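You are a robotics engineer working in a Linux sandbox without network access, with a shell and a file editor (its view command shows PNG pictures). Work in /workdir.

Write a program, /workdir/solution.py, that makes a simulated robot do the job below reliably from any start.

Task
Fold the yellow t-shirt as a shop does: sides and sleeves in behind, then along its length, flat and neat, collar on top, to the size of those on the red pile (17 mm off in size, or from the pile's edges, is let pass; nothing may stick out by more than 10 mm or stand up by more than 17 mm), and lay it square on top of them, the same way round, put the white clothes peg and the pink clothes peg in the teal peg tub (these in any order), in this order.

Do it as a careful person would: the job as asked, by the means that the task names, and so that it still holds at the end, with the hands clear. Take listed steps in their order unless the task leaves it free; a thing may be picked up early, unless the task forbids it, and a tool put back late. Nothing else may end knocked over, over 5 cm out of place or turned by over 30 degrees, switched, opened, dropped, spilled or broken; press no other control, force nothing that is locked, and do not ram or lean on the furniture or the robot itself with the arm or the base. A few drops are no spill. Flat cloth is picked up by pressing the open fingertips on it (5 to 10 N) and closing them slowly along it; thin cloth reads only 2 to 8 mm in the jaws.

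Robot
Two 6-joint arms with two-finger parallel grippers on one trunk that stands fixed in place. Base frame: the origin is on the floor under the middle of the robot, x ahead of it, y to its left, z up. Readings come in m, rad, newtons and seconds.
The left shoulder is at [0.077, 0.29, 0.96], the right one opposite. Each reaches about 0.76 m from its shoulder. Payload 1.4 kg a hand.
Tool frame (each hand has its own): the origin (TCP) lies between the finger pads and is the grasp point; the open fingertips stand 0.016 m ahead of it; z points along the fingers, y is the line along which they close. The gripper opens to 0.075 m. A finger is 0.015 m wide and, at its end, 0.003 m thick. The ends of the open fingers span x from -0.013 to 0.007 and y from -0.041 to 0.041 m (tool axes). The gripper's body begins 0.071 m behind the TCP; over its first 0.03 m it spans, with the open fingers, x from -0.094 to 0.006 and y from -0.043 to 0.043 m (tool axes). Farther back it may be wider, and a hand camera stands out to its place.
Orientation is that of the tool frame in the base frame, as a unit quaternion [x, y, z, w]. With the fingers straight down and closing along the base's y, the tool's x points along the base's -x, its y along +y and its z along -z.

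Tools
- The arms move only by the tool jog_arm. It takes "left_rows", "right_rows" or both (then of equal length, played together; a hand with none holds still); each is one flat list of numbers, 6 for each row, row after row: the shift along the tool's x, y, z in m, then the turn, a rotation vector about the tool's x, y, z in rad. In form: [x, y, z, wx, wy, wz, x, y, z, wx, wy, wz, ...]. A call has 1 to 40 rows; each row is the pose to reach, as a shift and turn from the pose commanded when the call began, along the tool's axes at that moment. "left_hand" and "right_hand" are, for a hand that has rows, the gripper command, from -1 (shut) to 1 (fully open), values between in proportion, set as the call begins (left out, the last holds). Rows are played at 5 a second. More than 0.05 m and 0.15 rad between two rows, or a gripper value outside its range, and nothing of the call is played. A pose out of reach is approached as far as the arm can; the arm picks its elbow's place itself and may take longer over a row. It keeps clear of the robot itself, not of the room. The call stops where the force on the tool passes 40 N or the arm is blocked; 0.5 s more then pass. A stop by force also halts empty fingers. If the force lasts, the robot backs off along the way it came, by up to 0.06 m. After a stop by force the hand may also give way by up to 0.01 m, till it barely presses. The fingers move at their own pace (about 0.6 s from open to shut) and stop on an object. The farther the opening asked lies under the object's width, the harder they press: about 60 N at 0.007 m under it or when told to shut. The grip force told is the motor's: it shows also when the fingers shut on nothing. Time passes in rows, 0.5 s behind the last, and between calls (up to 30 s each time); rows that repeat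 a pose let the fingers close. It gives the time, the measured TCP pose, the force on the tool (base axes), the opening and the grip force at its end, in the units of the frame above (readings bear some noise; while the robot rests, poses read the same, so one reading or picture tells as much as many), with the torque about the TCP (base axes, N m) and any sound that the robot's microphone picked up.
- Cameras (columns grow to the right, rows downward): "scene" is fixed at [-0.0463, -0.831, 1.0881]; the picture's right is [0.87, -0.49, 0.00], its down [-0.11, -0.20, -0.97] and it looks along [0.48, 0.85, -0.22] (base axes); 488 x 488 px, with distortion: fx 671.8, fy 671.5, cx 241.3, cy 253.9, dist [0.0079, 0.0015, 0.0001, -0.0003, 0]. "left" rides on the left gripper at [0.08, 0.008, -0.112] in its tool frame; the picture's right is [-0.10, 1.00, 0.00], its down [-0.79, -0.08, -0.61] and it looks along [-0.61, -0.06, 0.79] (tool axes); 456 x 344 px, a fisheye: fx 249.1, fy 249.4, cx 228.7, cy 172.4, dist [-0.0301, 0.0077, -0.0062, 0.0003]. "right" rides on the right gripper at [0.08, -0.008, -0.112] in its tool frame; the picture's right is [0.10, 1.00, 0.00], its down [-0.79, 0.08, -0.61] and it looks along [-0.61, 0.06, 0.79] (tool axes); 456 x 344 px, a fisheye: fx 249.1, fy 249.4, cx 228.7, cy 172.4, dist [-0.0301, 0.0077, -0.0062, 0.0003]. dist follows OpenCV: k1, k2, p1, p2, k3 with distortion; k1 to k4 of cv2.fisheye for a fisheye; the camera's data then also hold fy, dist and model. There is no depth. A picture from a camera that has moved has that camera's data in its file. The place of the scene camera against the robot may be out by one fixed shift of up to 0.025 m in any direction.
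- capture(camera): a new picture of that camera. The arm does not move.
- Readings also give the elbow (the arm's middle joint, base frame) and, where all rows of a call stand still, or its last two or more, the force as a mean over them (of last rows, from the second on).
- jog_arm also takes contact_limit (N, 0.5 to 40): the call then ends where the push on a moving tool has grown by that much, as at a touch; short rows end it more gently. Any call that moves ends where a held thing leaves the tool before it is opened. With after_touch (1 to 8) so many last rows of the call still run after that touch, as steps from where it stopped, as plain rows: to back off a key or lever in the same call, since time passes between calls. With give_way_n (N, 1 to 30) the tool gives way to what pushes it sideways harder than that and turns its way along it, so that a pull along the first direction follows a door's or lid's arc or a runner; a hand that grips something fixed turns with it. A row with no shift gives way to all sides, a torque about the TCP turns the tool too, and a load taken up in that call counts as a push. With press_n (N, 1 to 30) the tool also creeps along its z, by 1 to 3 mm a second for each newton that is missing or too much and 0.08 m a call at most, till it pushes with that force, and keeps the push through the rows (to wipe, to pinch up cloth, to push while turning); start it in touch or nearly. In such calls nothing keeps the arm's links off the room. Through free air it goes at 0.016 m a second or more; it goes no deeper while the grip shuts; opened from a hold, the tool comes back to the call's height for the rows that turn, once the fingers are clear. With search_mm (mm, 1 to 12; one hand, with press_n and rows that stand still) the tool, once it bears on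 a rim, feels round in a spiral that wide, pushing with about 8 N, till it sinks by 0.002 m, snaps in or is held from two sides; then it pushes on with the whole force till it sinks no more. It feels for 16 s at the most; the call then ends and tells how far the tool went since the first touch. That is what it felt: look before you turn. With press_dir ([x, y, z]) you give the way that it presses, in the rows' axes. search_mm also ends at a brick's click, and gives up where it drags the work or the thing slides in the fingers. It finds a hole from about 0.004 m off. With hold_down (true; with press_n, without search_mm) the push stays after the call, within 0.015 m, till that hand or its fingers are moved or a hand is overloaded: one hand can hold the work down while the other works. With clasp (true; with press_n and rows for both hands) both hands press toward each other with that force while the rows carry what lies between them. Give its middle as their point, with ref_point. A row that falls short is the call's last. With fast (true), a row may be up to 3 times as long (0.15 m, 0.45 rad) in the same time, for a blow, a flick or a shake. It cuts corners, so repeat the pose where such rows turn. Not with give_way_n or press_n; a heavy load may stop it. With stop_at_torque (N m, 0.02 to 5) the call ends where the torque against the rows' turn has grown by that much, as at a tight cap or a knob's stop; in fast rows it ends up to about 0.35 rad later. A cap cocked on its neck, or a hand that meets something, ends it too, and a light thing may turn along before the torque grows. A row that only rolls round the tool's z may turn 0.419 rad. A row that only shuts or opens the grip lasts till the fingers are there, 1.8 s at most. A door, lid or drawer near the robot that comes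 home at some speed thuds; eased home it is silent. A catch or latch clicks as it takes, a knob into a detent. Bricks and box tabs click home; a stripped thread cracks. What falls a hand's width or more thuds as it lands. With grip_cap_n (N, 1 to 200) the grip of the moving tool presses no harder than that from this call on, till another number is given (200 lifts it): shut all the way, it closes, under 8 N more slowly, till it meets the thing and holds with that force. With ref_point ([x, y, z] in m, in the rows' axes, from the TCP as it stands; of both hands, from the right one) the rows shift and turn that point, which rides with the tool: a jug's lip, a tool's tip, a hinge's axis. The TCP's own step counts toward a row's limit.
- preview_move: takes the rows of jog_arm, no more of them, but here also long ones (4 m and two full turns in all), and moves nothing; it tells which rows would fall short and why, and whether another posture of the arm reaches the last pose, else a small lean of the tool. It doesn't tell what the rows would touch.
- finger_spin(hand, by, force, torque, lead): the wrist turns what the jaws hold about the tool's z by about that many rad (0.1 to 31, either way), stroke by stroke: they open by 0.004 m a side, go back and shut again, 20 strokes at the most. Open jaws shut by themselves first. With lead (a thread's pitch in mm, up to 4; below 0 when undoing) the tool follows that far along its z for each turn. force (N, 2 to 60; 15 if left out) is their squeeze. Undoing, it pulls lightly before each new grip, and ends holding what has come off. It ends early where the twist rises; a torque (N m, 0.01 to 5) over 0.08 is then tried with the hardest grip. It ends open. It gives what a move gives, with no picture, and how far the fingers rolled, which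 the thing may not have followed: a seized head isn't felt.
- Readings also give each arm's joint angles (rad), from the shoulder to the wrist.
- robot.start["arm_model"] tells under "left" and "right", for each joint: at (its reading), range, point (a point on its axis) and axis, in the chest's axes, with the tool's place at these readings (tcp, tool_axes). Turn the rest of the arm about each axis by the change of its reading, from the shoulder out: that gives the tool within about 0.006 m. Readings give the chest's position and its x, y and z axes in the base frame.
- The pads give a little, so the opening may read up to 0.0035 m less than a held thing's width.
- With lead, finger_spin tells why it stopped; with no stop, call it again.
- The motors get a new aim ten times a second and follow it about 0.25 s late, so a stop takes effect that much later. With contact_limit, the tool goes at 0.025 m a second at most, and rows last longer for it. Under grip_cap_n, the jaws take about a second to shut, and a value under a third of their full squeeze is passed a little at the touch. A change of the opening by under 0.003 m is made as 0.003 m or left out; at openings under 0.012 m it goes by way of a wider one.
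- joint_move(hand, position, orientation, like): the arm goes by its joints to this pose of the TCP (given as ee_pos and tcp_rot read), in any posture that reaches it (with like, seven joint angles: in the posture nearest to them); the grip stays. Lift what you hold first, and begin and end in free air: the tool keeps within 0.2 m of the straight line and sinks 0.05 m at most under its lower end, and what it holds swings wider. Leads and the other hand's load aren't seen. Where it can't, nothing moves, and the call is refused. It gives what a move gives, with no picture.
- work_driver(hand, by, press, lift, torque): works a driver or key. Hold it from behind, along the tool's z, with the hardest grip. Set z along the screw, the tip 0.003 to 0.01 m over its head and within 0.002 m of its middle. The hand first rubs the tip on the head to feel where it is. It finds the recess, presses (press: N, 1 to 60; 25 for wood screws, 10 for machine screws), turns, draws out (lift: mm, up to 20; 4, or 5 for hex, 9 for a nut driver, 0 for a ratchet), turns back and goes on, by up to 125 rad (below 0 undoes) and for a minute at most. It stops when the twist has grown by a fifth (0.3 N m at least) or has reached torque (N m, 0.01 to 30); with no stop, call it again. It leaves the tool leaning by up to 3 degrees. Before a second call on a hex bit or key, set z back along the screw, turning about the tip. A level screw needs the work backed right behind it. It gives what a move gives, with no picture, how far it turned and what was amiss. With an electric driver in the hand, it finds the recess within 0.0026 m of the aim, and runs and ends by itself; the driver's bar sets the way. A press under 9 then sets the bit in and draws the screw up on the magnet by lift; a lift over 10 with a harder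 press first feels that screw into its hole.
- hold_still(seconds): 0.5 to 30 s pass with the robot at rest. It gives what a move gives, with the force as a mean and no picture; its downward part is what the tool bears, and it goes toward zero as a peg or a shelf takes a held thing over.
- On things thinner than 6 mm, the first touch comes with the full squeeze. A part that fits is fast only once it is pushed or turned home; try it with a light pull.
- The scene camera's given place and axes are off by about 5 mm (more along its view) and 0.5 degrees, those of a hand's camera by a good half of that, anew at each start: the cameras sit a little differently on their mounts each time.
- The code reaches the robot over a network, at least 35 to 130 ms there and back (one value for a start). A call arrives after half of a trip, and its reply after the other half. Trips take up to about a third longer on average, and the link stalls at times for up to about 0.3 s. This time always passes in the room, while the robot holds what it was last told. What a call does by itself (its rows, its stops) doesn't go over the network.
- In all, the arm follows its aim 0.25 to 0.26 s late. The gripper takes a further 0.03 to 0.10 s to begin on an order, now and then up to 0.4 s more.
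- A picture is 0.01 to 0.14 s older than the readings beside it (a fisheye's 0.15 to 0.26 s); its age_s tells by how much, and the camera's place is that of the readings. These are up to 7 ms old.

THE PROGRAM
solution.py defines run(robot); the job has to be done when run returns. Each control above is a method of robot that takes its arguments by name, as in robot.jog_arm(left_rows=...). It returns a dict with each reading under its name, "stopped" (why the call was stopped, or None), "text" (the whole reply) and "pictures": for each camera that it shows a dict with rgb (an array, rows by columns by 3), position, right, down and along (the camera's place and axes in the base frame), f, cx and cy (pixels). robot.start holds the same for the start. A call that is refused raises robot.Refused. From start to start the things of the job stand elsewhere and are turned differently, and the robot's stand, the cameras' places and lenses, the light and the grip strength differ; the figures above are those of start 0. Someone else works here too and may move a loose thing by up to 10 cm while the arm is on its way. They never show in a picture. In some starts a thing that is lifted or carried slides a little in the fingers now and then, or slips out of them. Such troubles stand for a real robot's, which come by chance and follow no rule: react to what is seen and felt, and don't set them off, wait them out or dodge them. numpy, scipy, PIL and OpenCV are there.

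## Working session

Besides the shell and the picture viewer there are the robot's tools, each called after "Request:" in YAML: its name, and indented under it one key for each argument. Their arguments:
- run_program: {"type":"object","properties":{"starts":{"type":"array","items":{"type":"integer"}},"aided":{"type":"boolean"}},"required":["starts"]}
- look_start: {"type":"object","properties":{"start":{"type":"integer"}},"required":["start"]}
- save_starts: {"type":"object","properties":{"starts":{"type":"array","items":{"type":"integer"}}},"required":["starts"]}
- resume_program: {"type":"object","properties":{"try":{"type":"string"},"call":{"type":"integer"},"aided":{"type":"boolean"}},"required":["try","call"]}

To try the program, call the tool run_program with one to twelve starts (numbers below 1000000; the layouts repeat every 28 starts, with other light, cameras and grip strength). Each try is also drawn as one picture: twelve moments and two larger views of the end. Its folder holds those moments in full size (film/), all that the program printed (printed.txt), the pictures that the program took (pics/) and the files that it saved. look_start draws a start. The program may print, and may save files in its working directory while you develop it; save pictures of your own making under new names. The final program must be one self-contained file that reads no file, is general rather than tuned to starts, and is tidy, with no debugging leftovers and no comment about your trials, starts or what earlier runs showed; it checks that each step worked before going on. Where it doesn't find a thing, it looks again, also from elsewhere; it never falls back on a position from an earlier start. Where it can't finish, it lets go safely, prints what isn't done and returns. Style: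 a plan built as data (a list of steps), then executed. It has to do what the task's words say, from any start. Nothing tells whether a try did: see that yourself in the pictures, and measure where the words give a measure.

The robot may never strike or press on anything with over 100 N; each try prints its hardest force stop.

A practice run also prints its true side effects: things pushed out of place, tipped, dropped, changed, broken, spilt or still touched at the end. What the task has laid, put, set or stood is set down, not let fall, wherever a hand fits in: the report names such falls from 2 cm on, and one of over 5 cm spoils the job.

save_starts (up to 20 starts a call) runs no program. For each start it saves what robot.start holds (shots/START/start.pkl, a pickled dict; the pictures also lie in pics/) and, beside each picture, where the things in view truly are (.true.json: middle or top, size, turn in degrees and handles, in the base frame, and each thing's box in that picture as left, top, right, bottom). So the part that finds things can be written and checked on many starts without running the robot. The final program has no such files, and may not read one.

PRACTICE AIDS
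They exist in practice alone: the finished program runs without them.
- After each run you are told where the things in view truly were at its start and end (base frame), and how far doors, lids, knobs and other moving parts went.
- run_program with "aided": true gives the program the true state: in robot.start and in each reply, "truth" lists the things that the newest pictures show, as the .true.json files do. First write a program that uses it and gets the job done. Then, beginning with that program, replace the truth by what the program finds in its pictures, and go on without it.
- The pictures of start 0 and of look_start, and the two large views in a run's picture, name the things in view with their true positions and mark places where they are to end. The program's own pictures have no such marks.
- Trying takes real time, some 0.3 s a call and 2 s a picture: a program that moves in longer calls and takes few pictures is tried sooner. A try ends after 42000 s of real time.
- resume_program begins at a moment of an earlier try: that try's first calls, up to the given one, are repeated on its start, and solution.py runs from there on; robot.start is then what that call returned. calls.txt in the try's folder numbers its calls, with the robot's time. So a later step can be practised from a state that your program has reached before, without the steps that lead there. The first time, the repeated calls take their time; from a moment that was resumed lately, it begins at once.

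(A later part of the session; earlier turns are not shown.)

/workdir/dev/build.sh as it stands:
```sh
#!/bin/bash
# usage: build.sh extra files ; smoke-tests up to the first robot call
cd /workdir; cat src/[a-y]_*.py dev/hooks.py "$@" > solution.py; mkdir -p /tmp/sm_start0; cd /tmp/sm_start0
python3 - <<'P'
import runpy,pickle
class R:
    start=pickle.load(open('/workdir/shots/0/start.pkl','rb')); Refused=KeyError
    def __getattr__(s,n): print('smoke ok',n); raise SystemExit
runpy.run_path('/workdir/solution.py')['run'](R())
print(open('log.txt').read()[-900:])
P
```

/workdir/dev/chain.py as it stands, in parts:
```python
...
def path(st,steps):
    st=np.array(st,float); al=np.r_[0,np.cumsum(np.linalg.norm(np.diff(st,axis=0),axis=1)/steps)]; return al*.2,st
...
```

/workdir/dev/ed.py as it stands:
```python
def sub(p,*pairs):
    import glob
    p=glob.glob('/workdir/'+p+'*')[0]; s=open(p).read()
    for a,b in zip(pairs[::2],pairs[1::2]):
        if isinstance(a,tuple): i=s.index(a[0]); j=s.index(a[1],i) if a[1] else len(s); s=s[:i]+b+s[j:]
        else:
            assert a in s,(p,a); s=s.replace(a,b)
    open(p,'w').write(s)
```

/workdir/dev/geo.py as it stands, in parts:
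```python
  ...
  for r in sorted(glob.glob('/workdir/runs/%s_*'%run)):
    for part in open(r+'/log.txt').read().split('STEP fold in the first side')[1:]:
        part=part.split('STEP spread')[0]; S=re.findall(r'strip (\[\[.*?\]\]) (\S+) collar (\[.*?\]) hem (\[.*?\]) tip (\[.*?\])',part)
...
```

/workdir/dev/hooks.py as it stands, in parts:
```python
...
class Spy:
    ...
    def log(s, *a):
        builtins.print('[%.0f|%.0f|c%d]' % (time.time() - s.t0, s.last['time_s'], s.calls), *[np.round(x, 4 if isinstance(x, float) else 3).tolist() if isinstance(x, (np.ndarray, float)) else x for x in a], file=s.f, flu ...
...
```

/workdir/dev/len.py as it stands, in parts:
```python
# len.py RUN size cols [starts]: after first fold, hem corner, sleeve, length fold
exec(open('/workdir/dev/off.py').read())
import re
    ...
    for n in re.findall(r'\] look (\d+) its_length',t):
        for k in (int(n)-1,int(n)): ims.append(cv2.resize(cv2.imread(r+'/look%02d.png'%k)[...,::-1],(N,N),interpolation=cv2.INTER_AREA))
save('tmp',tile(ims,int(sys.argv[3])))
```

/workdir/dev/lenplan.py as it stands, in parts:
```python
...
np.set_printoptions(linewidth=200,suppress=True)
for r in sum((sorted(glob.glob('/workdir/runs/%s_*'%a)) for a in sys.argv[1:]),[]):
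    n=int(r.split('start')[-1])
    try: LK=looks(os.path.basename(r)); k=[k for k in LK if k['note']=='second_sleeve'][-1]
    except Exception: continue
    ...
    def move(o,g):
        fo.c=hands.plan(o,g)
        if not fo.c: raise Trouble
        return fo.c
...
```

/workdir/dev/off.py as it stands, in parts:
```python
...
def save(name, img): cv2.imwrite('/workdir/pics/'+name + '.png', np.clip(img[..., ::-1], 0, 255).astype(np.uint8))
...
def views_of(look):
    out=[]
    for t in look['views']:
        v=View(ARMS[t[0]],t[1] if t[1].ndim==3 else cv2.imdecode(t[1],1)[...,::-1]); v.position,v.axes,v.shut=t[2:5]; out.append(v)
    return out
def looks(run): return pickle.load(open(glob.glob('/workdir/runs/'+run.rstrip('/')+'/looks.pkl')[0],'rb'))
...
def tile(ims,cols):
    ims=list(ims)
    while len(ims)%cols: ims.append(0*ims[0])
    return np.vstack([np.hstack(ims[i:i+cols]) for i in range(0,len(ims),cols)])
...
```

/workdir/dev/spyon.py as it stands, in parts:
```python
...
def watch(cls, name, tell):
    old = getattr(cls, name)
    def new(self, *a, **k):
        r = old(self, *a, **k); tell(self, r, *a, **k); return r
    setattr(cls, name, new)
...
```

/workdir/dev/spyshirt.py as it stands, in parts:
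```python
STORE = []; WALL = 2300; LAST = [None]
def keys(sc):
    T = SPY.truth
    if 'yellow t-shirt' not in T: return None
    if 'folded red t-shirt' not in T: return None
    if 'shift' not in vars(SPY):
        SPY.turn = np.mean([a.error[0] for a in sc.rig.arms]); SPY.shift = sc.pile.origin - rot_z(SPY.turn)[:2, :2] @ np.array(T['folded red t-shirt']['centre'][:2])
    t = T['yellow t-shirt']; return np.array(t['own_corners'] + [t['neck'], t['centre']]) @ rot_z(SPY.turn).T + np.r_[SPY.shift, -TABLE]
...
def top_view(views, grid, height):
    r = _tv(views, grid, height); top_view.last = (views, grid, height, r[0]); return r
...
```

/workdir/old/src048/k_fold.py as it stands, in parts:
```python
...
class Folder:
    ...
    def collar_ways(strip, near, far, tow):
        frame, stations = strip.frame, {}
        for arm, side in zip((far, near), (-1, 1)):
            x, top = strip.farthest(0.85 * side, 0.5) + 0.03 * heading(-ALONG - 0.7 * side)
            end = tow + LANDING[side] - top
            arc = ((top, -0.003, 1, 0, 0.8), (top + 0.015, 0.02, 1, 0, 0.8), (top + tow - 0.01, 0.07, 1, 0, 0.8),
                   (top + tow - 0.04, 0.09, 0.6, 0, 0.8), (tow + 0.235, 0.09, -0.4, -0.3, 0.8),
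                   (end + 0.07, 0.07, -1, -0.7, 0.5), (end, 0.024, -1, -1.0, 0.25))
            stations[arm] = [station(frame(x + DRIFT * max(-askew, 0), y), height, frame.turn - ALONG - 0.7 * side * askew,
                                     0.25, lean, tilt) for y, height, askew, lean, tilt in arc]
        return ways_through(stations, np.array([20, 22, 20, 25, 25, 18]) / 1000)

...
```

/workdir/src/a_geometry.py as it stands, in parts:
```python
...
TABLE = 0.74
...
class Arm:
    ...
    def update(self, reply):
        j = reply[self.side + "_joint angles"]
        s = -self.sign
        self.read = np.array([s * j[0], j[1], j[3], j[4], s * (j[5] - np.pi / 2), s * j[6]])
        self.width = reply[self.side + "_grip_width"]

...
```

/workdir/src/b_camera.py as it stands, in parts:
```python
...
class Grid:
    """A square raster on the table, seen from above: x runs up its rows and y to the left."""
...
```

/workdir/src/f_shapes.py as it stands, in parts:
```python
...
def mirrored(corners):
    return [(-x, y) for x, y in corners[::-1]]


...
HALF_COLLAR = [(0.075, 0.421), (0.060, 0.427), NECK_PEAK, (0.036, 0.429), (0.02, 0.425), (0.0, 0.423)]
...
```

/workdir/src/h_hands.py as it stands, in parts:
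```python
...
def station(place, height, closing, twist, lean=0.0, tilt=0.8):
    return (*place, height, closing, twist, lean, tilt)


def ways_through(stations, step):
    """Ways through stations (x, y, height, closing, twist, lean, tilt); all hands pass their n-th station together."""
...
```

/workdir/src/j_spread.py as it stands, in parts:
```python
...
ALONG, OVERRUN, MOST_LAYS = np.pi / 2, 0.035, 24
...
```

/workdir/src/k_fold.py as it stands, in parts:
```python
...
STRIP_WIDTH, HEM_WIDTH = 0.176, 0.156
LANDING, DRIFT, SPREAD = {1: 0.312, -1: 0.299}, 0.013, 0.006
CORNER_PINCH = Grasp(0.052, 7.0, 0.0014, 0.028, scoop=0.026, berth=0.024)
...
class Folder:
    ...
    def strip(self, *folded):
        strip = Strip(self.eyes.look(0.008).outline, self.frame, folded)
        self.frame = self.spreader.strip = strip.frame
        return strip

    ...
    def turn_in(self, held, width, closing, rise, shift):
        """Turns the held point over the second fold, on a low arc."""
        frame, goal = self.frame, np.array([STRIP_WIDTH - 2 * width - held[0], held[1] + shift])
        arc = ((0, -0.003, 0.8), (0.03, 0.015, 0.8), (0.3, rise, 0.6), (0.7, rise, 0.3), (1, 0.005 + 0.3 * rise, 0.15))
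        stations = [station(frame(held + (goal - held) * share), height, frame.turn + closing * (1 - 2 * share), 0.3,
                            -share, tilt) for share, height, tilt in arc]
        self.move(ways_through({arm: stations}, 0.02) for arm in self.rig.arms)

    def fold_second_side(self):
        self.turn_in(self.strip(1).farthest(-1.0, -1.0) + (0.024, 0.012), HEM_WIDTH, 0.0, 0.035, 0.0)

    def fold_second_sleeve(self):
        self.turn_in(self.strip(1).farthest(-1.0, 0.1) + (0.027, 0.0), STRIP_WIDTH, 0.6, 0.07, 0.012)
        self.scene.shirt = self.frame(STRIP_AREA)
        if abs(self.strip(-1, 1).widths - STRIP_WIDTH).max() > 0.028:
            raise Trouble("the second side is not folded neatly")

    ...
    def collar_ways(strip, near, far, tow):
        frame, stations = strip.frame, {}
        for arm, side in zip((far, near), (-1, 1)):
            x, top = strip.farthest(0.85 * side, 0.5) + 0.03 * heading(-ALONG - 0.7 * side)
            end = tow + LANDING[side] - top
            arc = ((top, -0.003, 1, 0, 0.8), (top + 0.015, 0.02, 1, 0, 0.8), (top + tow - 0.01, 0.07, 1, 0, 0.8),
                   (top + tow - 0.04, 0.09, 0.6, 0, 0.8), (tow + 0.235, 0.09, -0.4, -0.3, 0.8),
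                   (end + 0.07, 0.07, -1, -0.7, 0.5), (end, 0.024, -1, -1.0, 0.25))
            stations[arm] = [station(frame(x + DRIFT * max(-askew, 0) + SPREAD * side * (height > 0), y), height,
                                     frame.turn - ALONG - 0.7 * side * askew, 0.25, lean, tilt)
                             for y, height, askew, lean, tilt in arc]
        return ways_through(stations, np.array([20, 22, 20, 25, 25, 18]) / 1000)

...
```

View /workdir/pics/tmp.png

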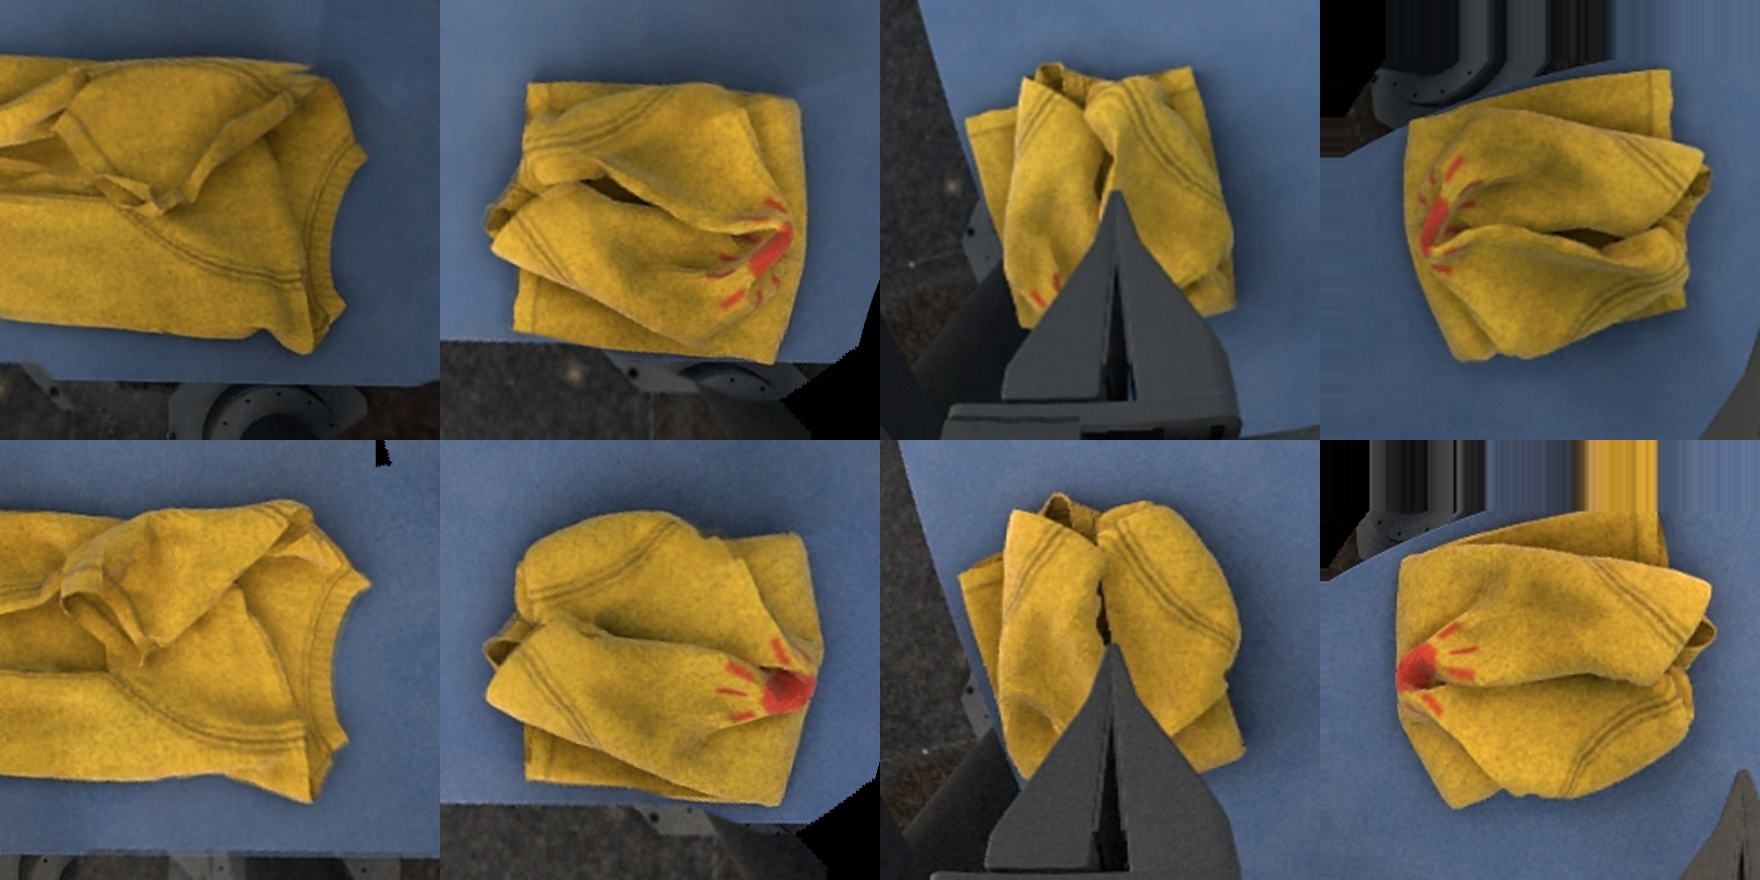

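```bash
cd /workdir && cat > dev/sleeves.py <<'E'
# sleeves.py size cols RUNS: the second sleeve before and after
exec(open('/workdir/dev/off.py').read())
ims=[]; N=int(sys.argv[1])
for r in sum((sorted(glob.glob('/workdir/runs/%s_*'%a)) for a in sys.argv[3:]),[]):
    LK=looks(os.path.basename(r))
    for a,b in zip(LK,LK[1:]):
        if a['note']==b['note']=='second_sleeve':
            for k in (a,b):
                g=Grid(b['K'][4,:2]+[.045*(k is a)+.02,.11],.15,.3/N); im=cv2.resize(top_view(views_of(k),g,.02)[0]*1.25,(N,N)).clip(0,255).astype(np.uint8)
                cv2.putText(im,r[-3:]+' h%.0f'%(1000*(k['truth']['yellow t-shirt']['top_z']-TABLE)),(3,14),0,.5,(255,255,255)); ims.append(im)
save('tmp',tile(ims,int(sys.argv[2])))
E
python3 dev/sleeves.py 290 6 049
```

```text
(no output)
```

View /workdir/pics/tmp.png

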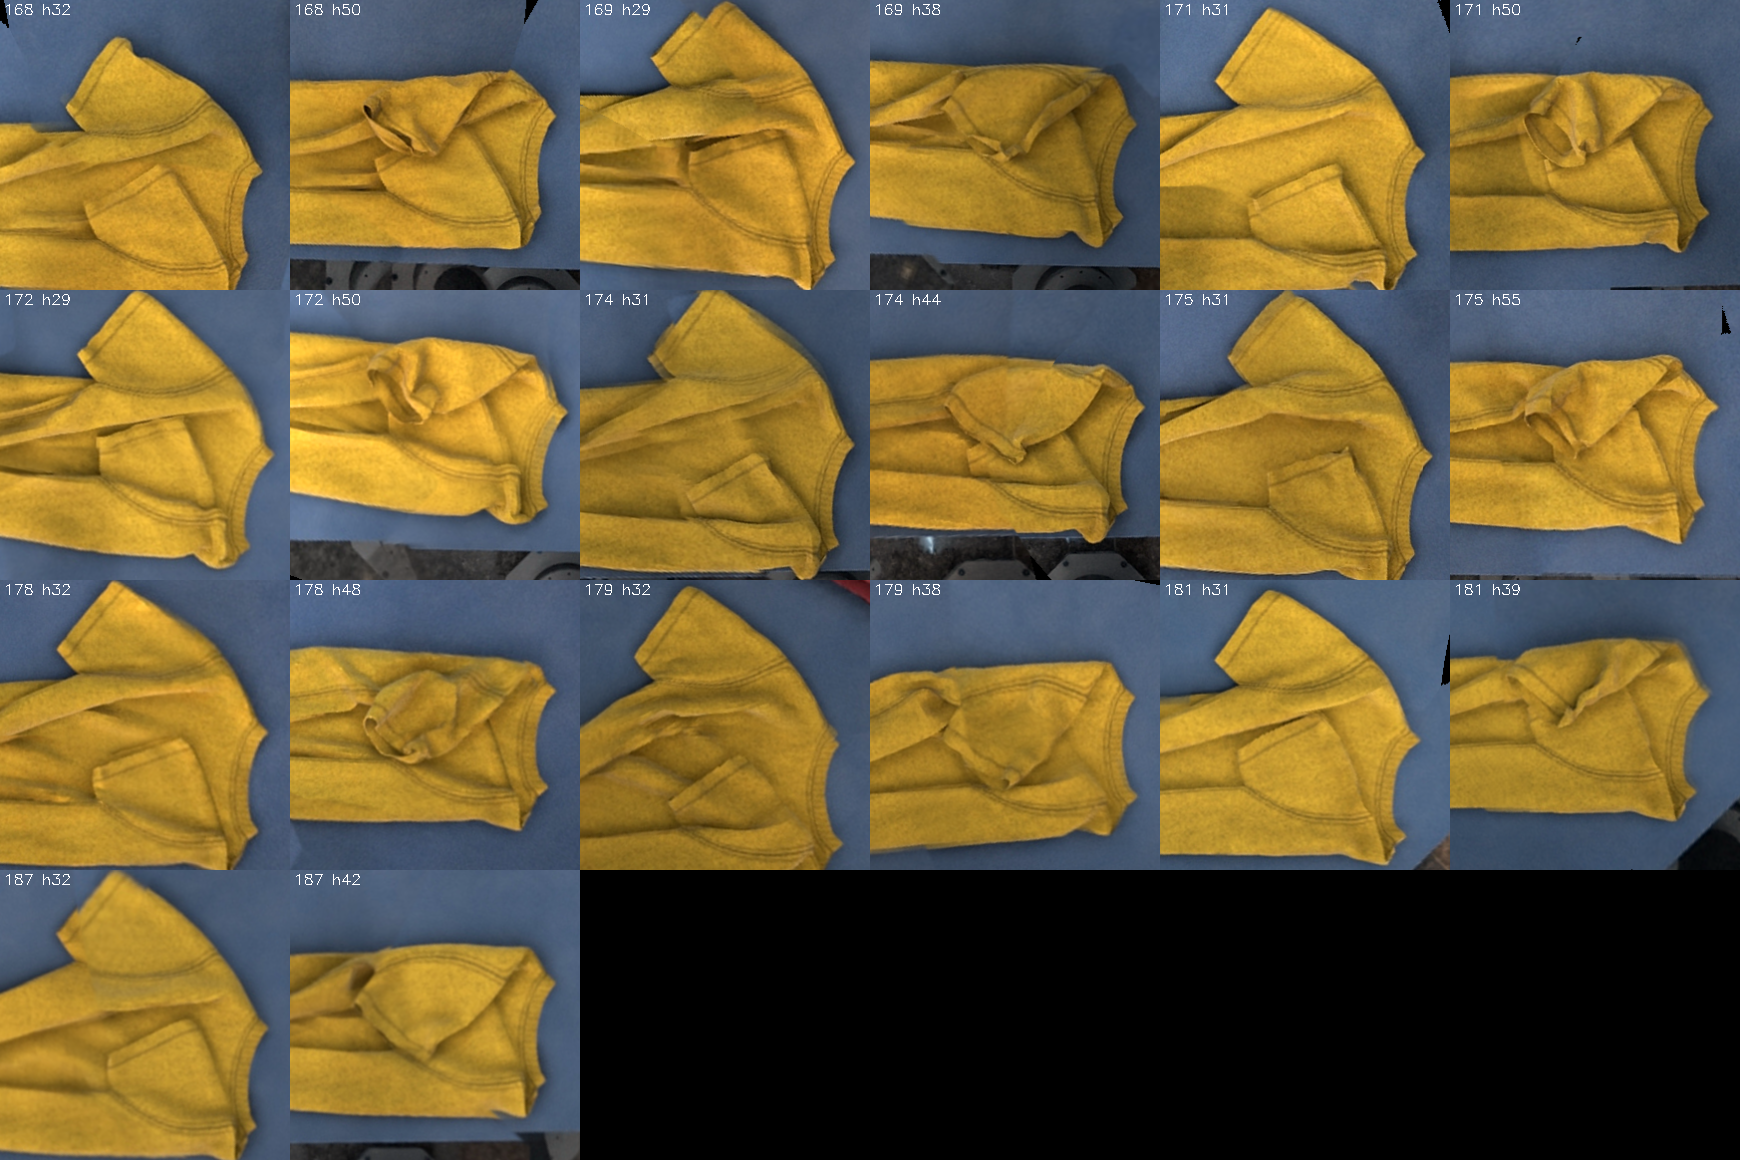

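```bash
cd /workdir; ls old; grep -n "rise\|arc = " old/src04[3-6]/k_fold.py 2>/dev/null | cut -c1-200 | head
```

```text
src045
src046
src047
src048
src049
old/src045/k_fold.py:76:    def turn_in(self, held, width, closing, rise, shift):
old/src045/k_fold.py:79:        arc = ((0, -0.003, 0.8), (0.03, 0.015, 0.8), (0.3, rise, 0.6), (0.7, rise, 0.3), (1, 0.005 + 0.3 * rise, 0.15))
old/src045/k_fold.py:100:            arc = ((top, -0.003, 1, 0, 0.8), (top + 0.015, 0.02, 1, 0, 0.8), (top + tow - 0.01, 0.07, 1, 0, 0.8),
old/src046/k_fold.py:79:    def turn_in(self, held, width, closing, rise, shift):
old/src046/k_fold.py:82:        arc = ((0, -0.003, 0.8), (0.03, 0.015, 0.8), (0.3, rise, 0.6), (0.7, rise, 0.3), (1, 0.005 + 0.3 * rise, 0.15))
old/src046/k_fold.py:103:            arc = ((top, -0.003, 1, 0, 0.8), (top + 0.015, 0.02, 1, 0, 0.8), (top + tow - 0.01, 0.07, 1, 0, 0.8),
```

```bash
cd /workdir && cat > /tmp/e.py <<'E'
exec(open('dev/ed.py').read())
sub('src/k','LANDING, DRIFT, SPREAD = {1: 0.312, -1: 0.299}, 0.013, 0.006','''LANDING, DRIFT = {1: 0.31, -1: 0.297}, 0.013
HEM_ARC = [(0, 0, -0.003), (0.03, 0, 0.015), (0.3, 0, 0.035), (0.7, 0, 0.035), (1, 0, 0.015)]
SLEEVE_ARC = [(0, 0, -0.003), (0.03, 0, 0.02), (0.2, 0, 0.08), (0.5, -0.01, 0.1), (0.82, -0.02, 0.06), (1, 0.015, 0.026)]''',
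('            stations[arm] = [station(frame(x + DRIFT','        return ways_through(stations, np.array([20'),
'''            stations[arm] = [station(frame(x + DRIFT * max(-askew, 0), y), height, frame.turn - ALONG - 0.7 * side * askew,
                                     0.25, lean, tilt) for y, height, askew, lean, tilt in arc]
''',
('    def turn_in','        self.move(ways_through'),'''    def turn_in(self, held, width, closing, arc):
        """Turns the held point over the second fold; the `arc` lists shares of the way, shifts toward the collar, heights."""
        frame, way = self.frame, STRIP_WIDTH - 2 * width - 2 * held[0]
        stations = [station(frame(held + (way * share, shift)), height, frame.turn + closing * (1 - 2 * share), 0.3,
                            -share, 0.8 - 0.65 * share) for share, shift, height in arc]
''','HEM_WIDTH, 0.0, 0.035, 0.0)','HEM_WIDTH, 0.0, HEM_ARC)','STRIP_WIDTH, 0.6, 0.07, 0.012)','STRIP_WIDTH, 0.6, SLEEVE_ARC)')
E
python3 /tmp/e.py; cat dev/dry.py
```

```text
# whole solution.py (with hooks) against a fake robot with ideal cloth: python3 dev/dry.py layout [tail]
import os,sys,pickle
N=int(sys.argv[1]); os.makedirs('/tmp/dry_start%d'%N,exist_ok=True); os.chdir('/tmp/dry_start%d'%N)
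exec(open('/workdir/solution.py').read())
class R:
  def capture(camera): return dict(pictures={camera:dict(rgb=np.zeros((4,4,3)))})
  start=pickle.load(open('/workdir/shots/0/start.pkl','rb')); Refused=KeyError
def keep_scene(sc): pass
def play(s,tracks,jaws=None,push=0.,settle=0):
    for a,t in tracks.items(): a.aim=a.read=a.command=np.array(t[-1]); a.in_step=True; a.width=.0065; s.commands(a,t,np.broadcast_to(push,len(t)))
    return True
Rig.grip=lambda s,j,*a: [setattr(x,'width',0) for x in j]
Rig.play=play; Rig.allows=lambda s,t: True
HALF=[(0,0),(.159,0),(.159,.258),*CUFF,(.21,.343),(.173,.373),SHOULDER_END]+HALF_COLLAR; FULL=np.array(HALF+mirrored(HALF)); W={}
def explore(sc):
    load_scene(sc,N); W.update(P=cv2.convexHull(np.float32(disc(sc.shirt.mean(0),.1)))[:,0],up=None,sc=sc); [sc.things.pop(p,0) for p in PEGS]
    for a in sc.rig.arms: a.aim=a.rest_joints()
    SPY.truth={'yellow t-shirt':dict(own_corners=[[0,0,0]]*2+[[.4,.2,0]]*2,neck=[0,0,0],centre=[0,0,0],top_z=.75),'folded red t-shirt':dict(centre=[0,0,0],yaw=0)}
Scene.explore=explore
def clear_away(s,n): pass
Pegs.clear_away=Pegs.put_in_tub=clear_away; Scene.find_pile=lambda s: None
def snap(rig,arm):
    v=View(arm,None); g=Grid((.5,.2),.6,.001); im=np.zeros((g.size,g.size,3),np.uint8); im[:]=(70,90,125); cv2.fillPoly(im,[g.pixels(W['P']).round().astype(np.int32)],(180,140,30))
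    if W['up'] is not None: cv2.circle(im,tuple(g.pixels(W['up']).astype(int)),25,(170,50,30),-1)
    v.rgb=g.sample(im,v.ground(np.stack(np.meshgrid(np.arange(456),np.arange(344)),-1),W.get('h',.005))); v.rgb[300:,170:290]=60; return v
Rig.snap=snap
watch(Lay,'ways',lambda s,r,g,f,*a: W.update(lay=s,f=f))
def laid(hands,r,course,*a):
    f,lay,w=W['f'],W['lay'],course.ways; n=NOTE[0]; RECT=np.array([(-.094,-.115),(.094,-.115),(.094,.115),(-.094,.115)]); mid=np.mean([x.places[-1,:2] for x in w],0)
    if n in('any','end'): W.update(P=f(lay.rim.widened(.01)))
    elif n=='ends':
        g=Frame((0,0),f.turn+np.pi-.9); g=Frame(f(0,.5)-g(.159,0),g.turn); W.update(P=g(FULL[1:-4]))
    elif n=='side': W.update(P=f(FULL.clip(-1,[.15,1])),up=f(0,.283))
    elif n=='first_side': W.update(P=f(FULL.clip(-1,[.097,1])),up=None)
    elif n=='second_side': pass
    elif n=='second_sleeve': W.update(P=f(FULL.clip([-.09,-1],[.097,1])))
    else:
        g=Frame(mid+.075*f.up,f.turn+np.pi) if n=='its_length' else W['sc'].pile if n=='the_pile' else Frame(Frame(mid,w[0].closing[-1]-np.pi)(-.082,.015),w[0].closing[-1]-np.pi)
        W.update(P=g(RECT),up=g(0,-.04),h=.015+.042*(n=='the_pile'))
watch(Hands,'set_down',laid)
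run(R); builtins.print(''.join(l[:170] for l in open('log.txt').readlines()[-int((sys.argv+[4])[2]):]))
```

```bash
cd /workdir && cat > /tmp/e.py <<'E'
exec(open('dev/ed.py').read())
sub('dev/dry','neck=[0,0,0],','neck=[0,0,0],corners=[[0,0,0]]*4,',"watch(Hands,'set_down',laid)","""watch(Hands,'set_down',laid)
PK=np.array([(-.094,-.113),(.094,-.113),(.094,.089),*np.subtract(HALF_COLLAR+mirrored(HALF_COLLAR),(0,.324)),(-.094,.089)])
watch(Haul,'ways',lambda h,r,*a: a and W.update(P=h.expected(PK),up=h.expected(0,-.04),h=.055))""")
E
python3 /tmp/e.py; bash dev/build.sh dev/spyon.py dev/spyshirt.py; python3 dev/dry.py 143 34
```

```text
smoke ok joint_move
[15|0|c1]   haul r 0.15 cost 6.2 from [-513, -68] 1.38 tw [-0.0, -0.45] expect [-3, 4] 0.001 end [63, -60] 0.001
[15|0|c1]   course r 71 145 1.0 
[15|0|c1]   pinch True [6.5] [[0.0, 0.0, 0.0]]
[15|0|c1]   haul r 0.15 cost 6.2 from [-513, -68] 1.38 tw [0.0, -0.45] expect [-59, 72] 0.22 end [63, -60] 0.001
[15|0|c1]   follow True [6.5] [[0.0, -0.0, 0.0]]
[15|0|c1] look 9 the_pile 0.041 [0.662, -0.213] h10
[15|0|c2]   truth [[0, 0], [0, 0], [0, 0], [0, 0], [0, 0], [0, 0]]
[15|0|c2] True   seen [-66, 81] 0.191 hold [73, -72] hand [20, 24] 0.254
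[15|0|c2]   haul r 0.18 cost 0.3 from [20, 24] 0.19 tw [-0.12, -0.01] expect [-29, 38] 0.059 end [70, -68] 0.0
[15|0|c2]   follow True [6.5] [[0.0, -0.0, 0.0]]
[16|0|c2] look 10 the_pile 0.041 [0.633, -0.247] h10
[16|0|c3]   truth [[0, 0], [0, 0], [0, 0], [0, 0], [0, 0], [0, 0]]
[16|0|c3] True   seen [-27, 40] 0.027 hold [73, -72] hand [48, -30] 0.236
[16|0|c3]   haul r 0.21 cost 0.6 from [48, -30] 0.03 tw [-0.0, 0.1] expect [-17, 24] 0.003 end [71, -67] -0.007
[16|0|c3]   follow True [6.5] [[0.0, -0.0, 0.0]]
[16|0|c3] look 11 the_pile 0.041 [0.621, -0.261] h10
[16|0|c4]   truth [[0, 0], [0, 0], [0, 0], [0, 0], [0, 0], [0, 0]]
[16|0|c4] True   seen [-14, 25] 0.003 hold [71, -73] hand [57, -48] 0.317
[16|0|c4]   haul r 0.21 cost 0.7 from [57, -48] 0.0 tw [0.1, 0.09] expect [-7, 13] -0.008 end [69, -68] -0.01
[16|0|c4]   follow True [6.5] [[-0.0, -0.0, 0.0]]
[16|0|c4] look 12 the_pile 0.041 [0.611, -0.273] h10
[16|0|c5]   truth [[0, 0], [0, 0], [0, 0], [0, 0], [0, 0], [0, 0]]
[16|0|c5] True   seen [-4, 14] -0.005 hold [68, -74] hand [64, -61] 0.316
[16|0|c5]   haul r 0.21 cost 1.6 from [64, -61] -0.0 tw [0.11, 0.09] expect [0, 7] -0.012 end [67, -68] -0.012
[16|0|c5]   follow True [6.5] [[0.0, -0.0, 0.0]]
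[16|0|c5]   open from [6.5]
[16|0|c5] look 13 the_pile 0.04 [0.606, -0.277] h10
[16|0|c6]   truth [[0, 0], [0, 0], [0, 0], [0, 0], [0, 0], [0, 0]]
[16|0|c6]   packet [0.189, 0.223] [0.611, -0.276] 4.8661
[17|0|c6]   profiles 28 3
[17|0|c6]   RESULT [189, 223] [0, 6] -0.012 over r,c,l,f [1, 5, 1, -8]
[17|0|c6] STEP put the white peg in the tub
[17|0|c6] STEP put the pink peg in the tub
[17|0|c6] PRINT Done.
```

```bash
cd /workdir && cat > dev/flips.py <<'E'
# flips.py size cols RUNS: each line-grip lay, before and after, with the pinch widths
import sys,glob,cv2,numpy as np,re
N=int(sys.argv[1]); ims=[]
for r in sum((sorted(glob.glob('/workdir/runs/%s_*'%a)) for a in sys.argv[3:]),[]):
    last=None; p=o=''
    for l in open(r+'/log.txt'):
        if 'pinch' in l: p=l.split('pinch ')[1][5:].strip().replace('.0','').replace(' ','')
        if 'open from' in l: o=l.split('from')[1].strip().replace(' ','')
        m=re.search(r'look (\d+) (\w+)',l)
        if m:
            if m[2] in('side','first_side') and last in('side','first_side'):
                im=cv2.resize(cv2.imread(r+'/look%02d.png'%int(m[1])),(N,N),interpolation=cv2.INTER_AREA); cv2.putText(im,p[:p.index(']')+1]+o,(2,N-20),0,.45,(255,255,255)); cv2.putText(im,p[p.index(']')+1:],(2,N-5),0,.45,(255,255,255)); ims.append(im)
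            last=m[2]
c=int(sys.argv[2]); ims+=[0*ims[0]]*(-len(ims)%c); cv2.imwrite('/workdir/pics/tmp.png',np.vstack([np.hstack(ims[i:i+c]) for i in range(0,len(ims),c)]))
E
python3 dev/flips.py 250 7 049
```

```text
(no output)
```

View /workdir/pics/tmp.png

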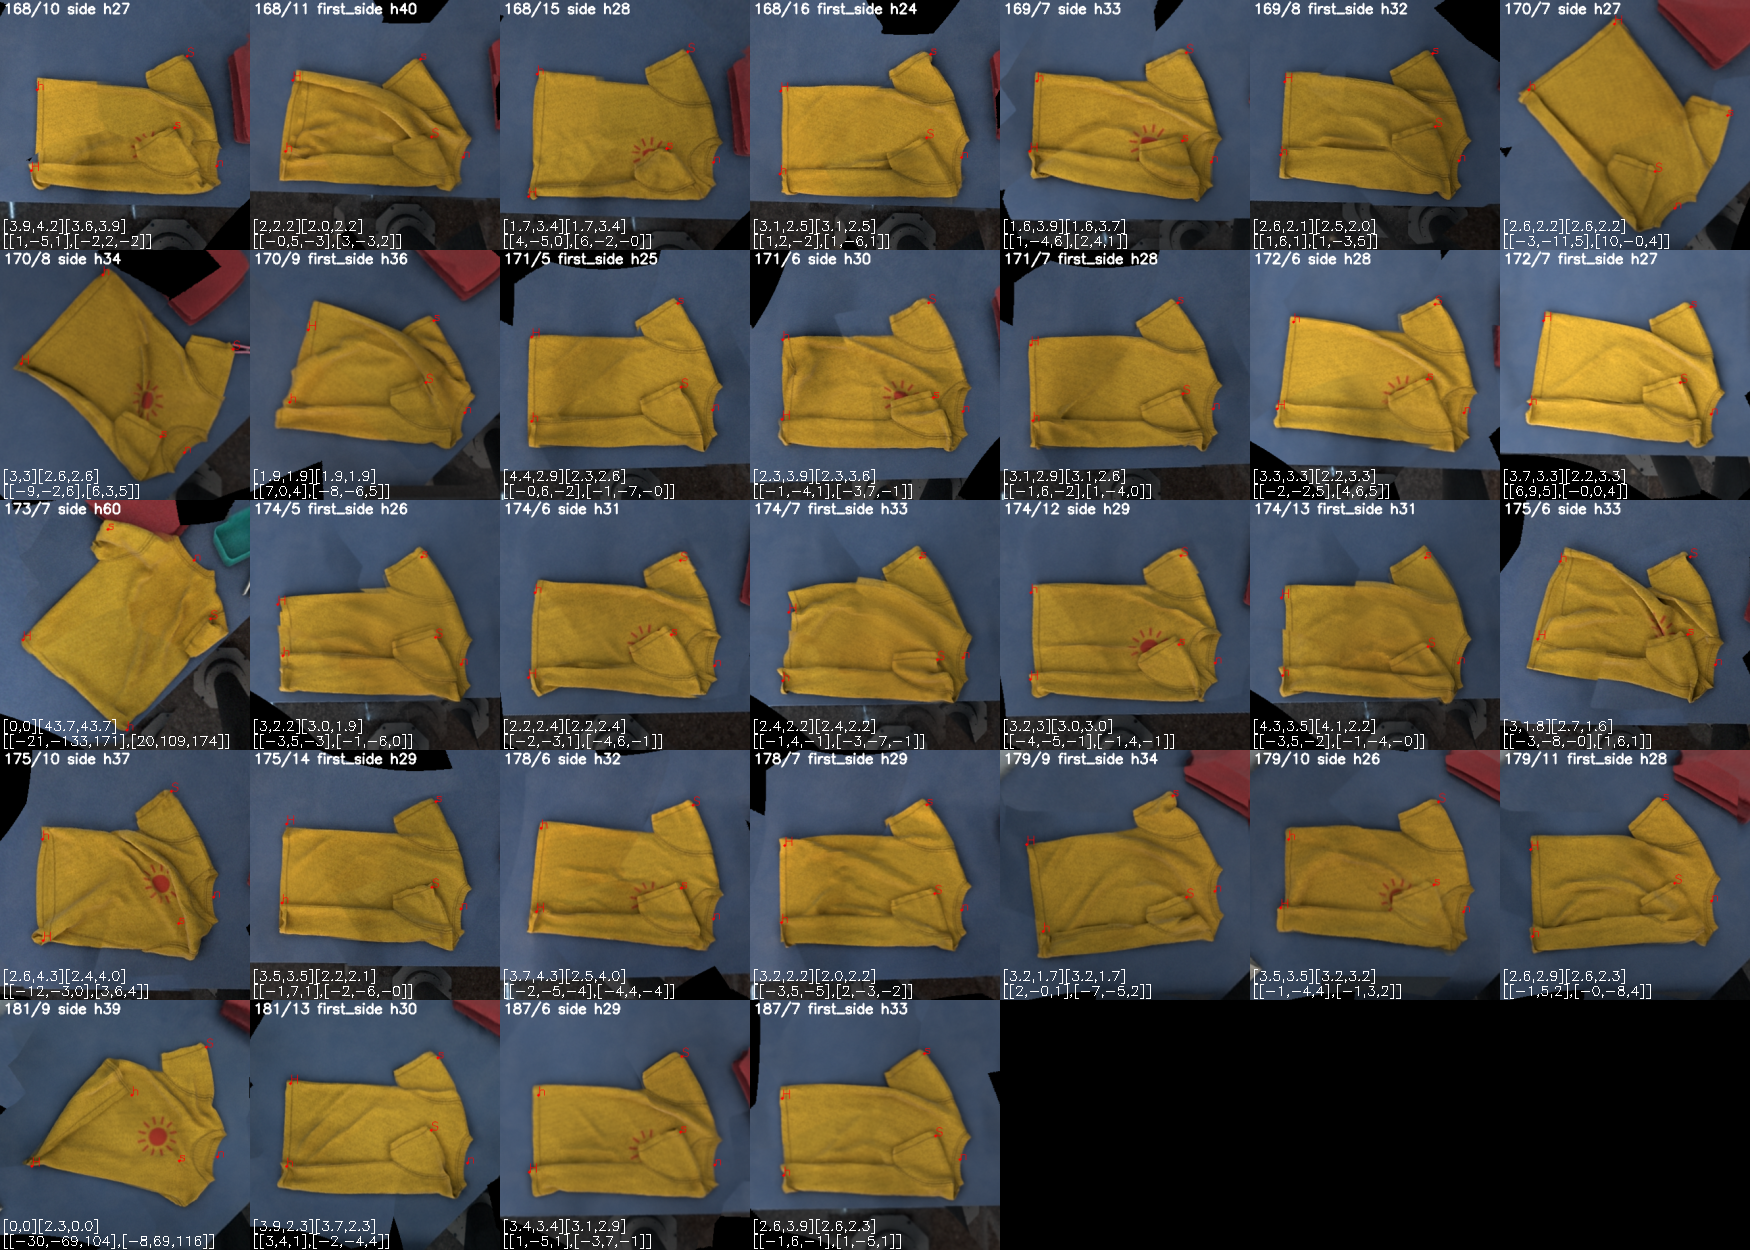

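```bash
cd /workdir && sed -i 's/WALL = 2300/WALL = 2000/' dev/spyshirt.py && bash dev/build.sh dev/spyon.py dev/spyshirt.py && cp -r src old/src050
```

```text
smoke ok joint_move
```

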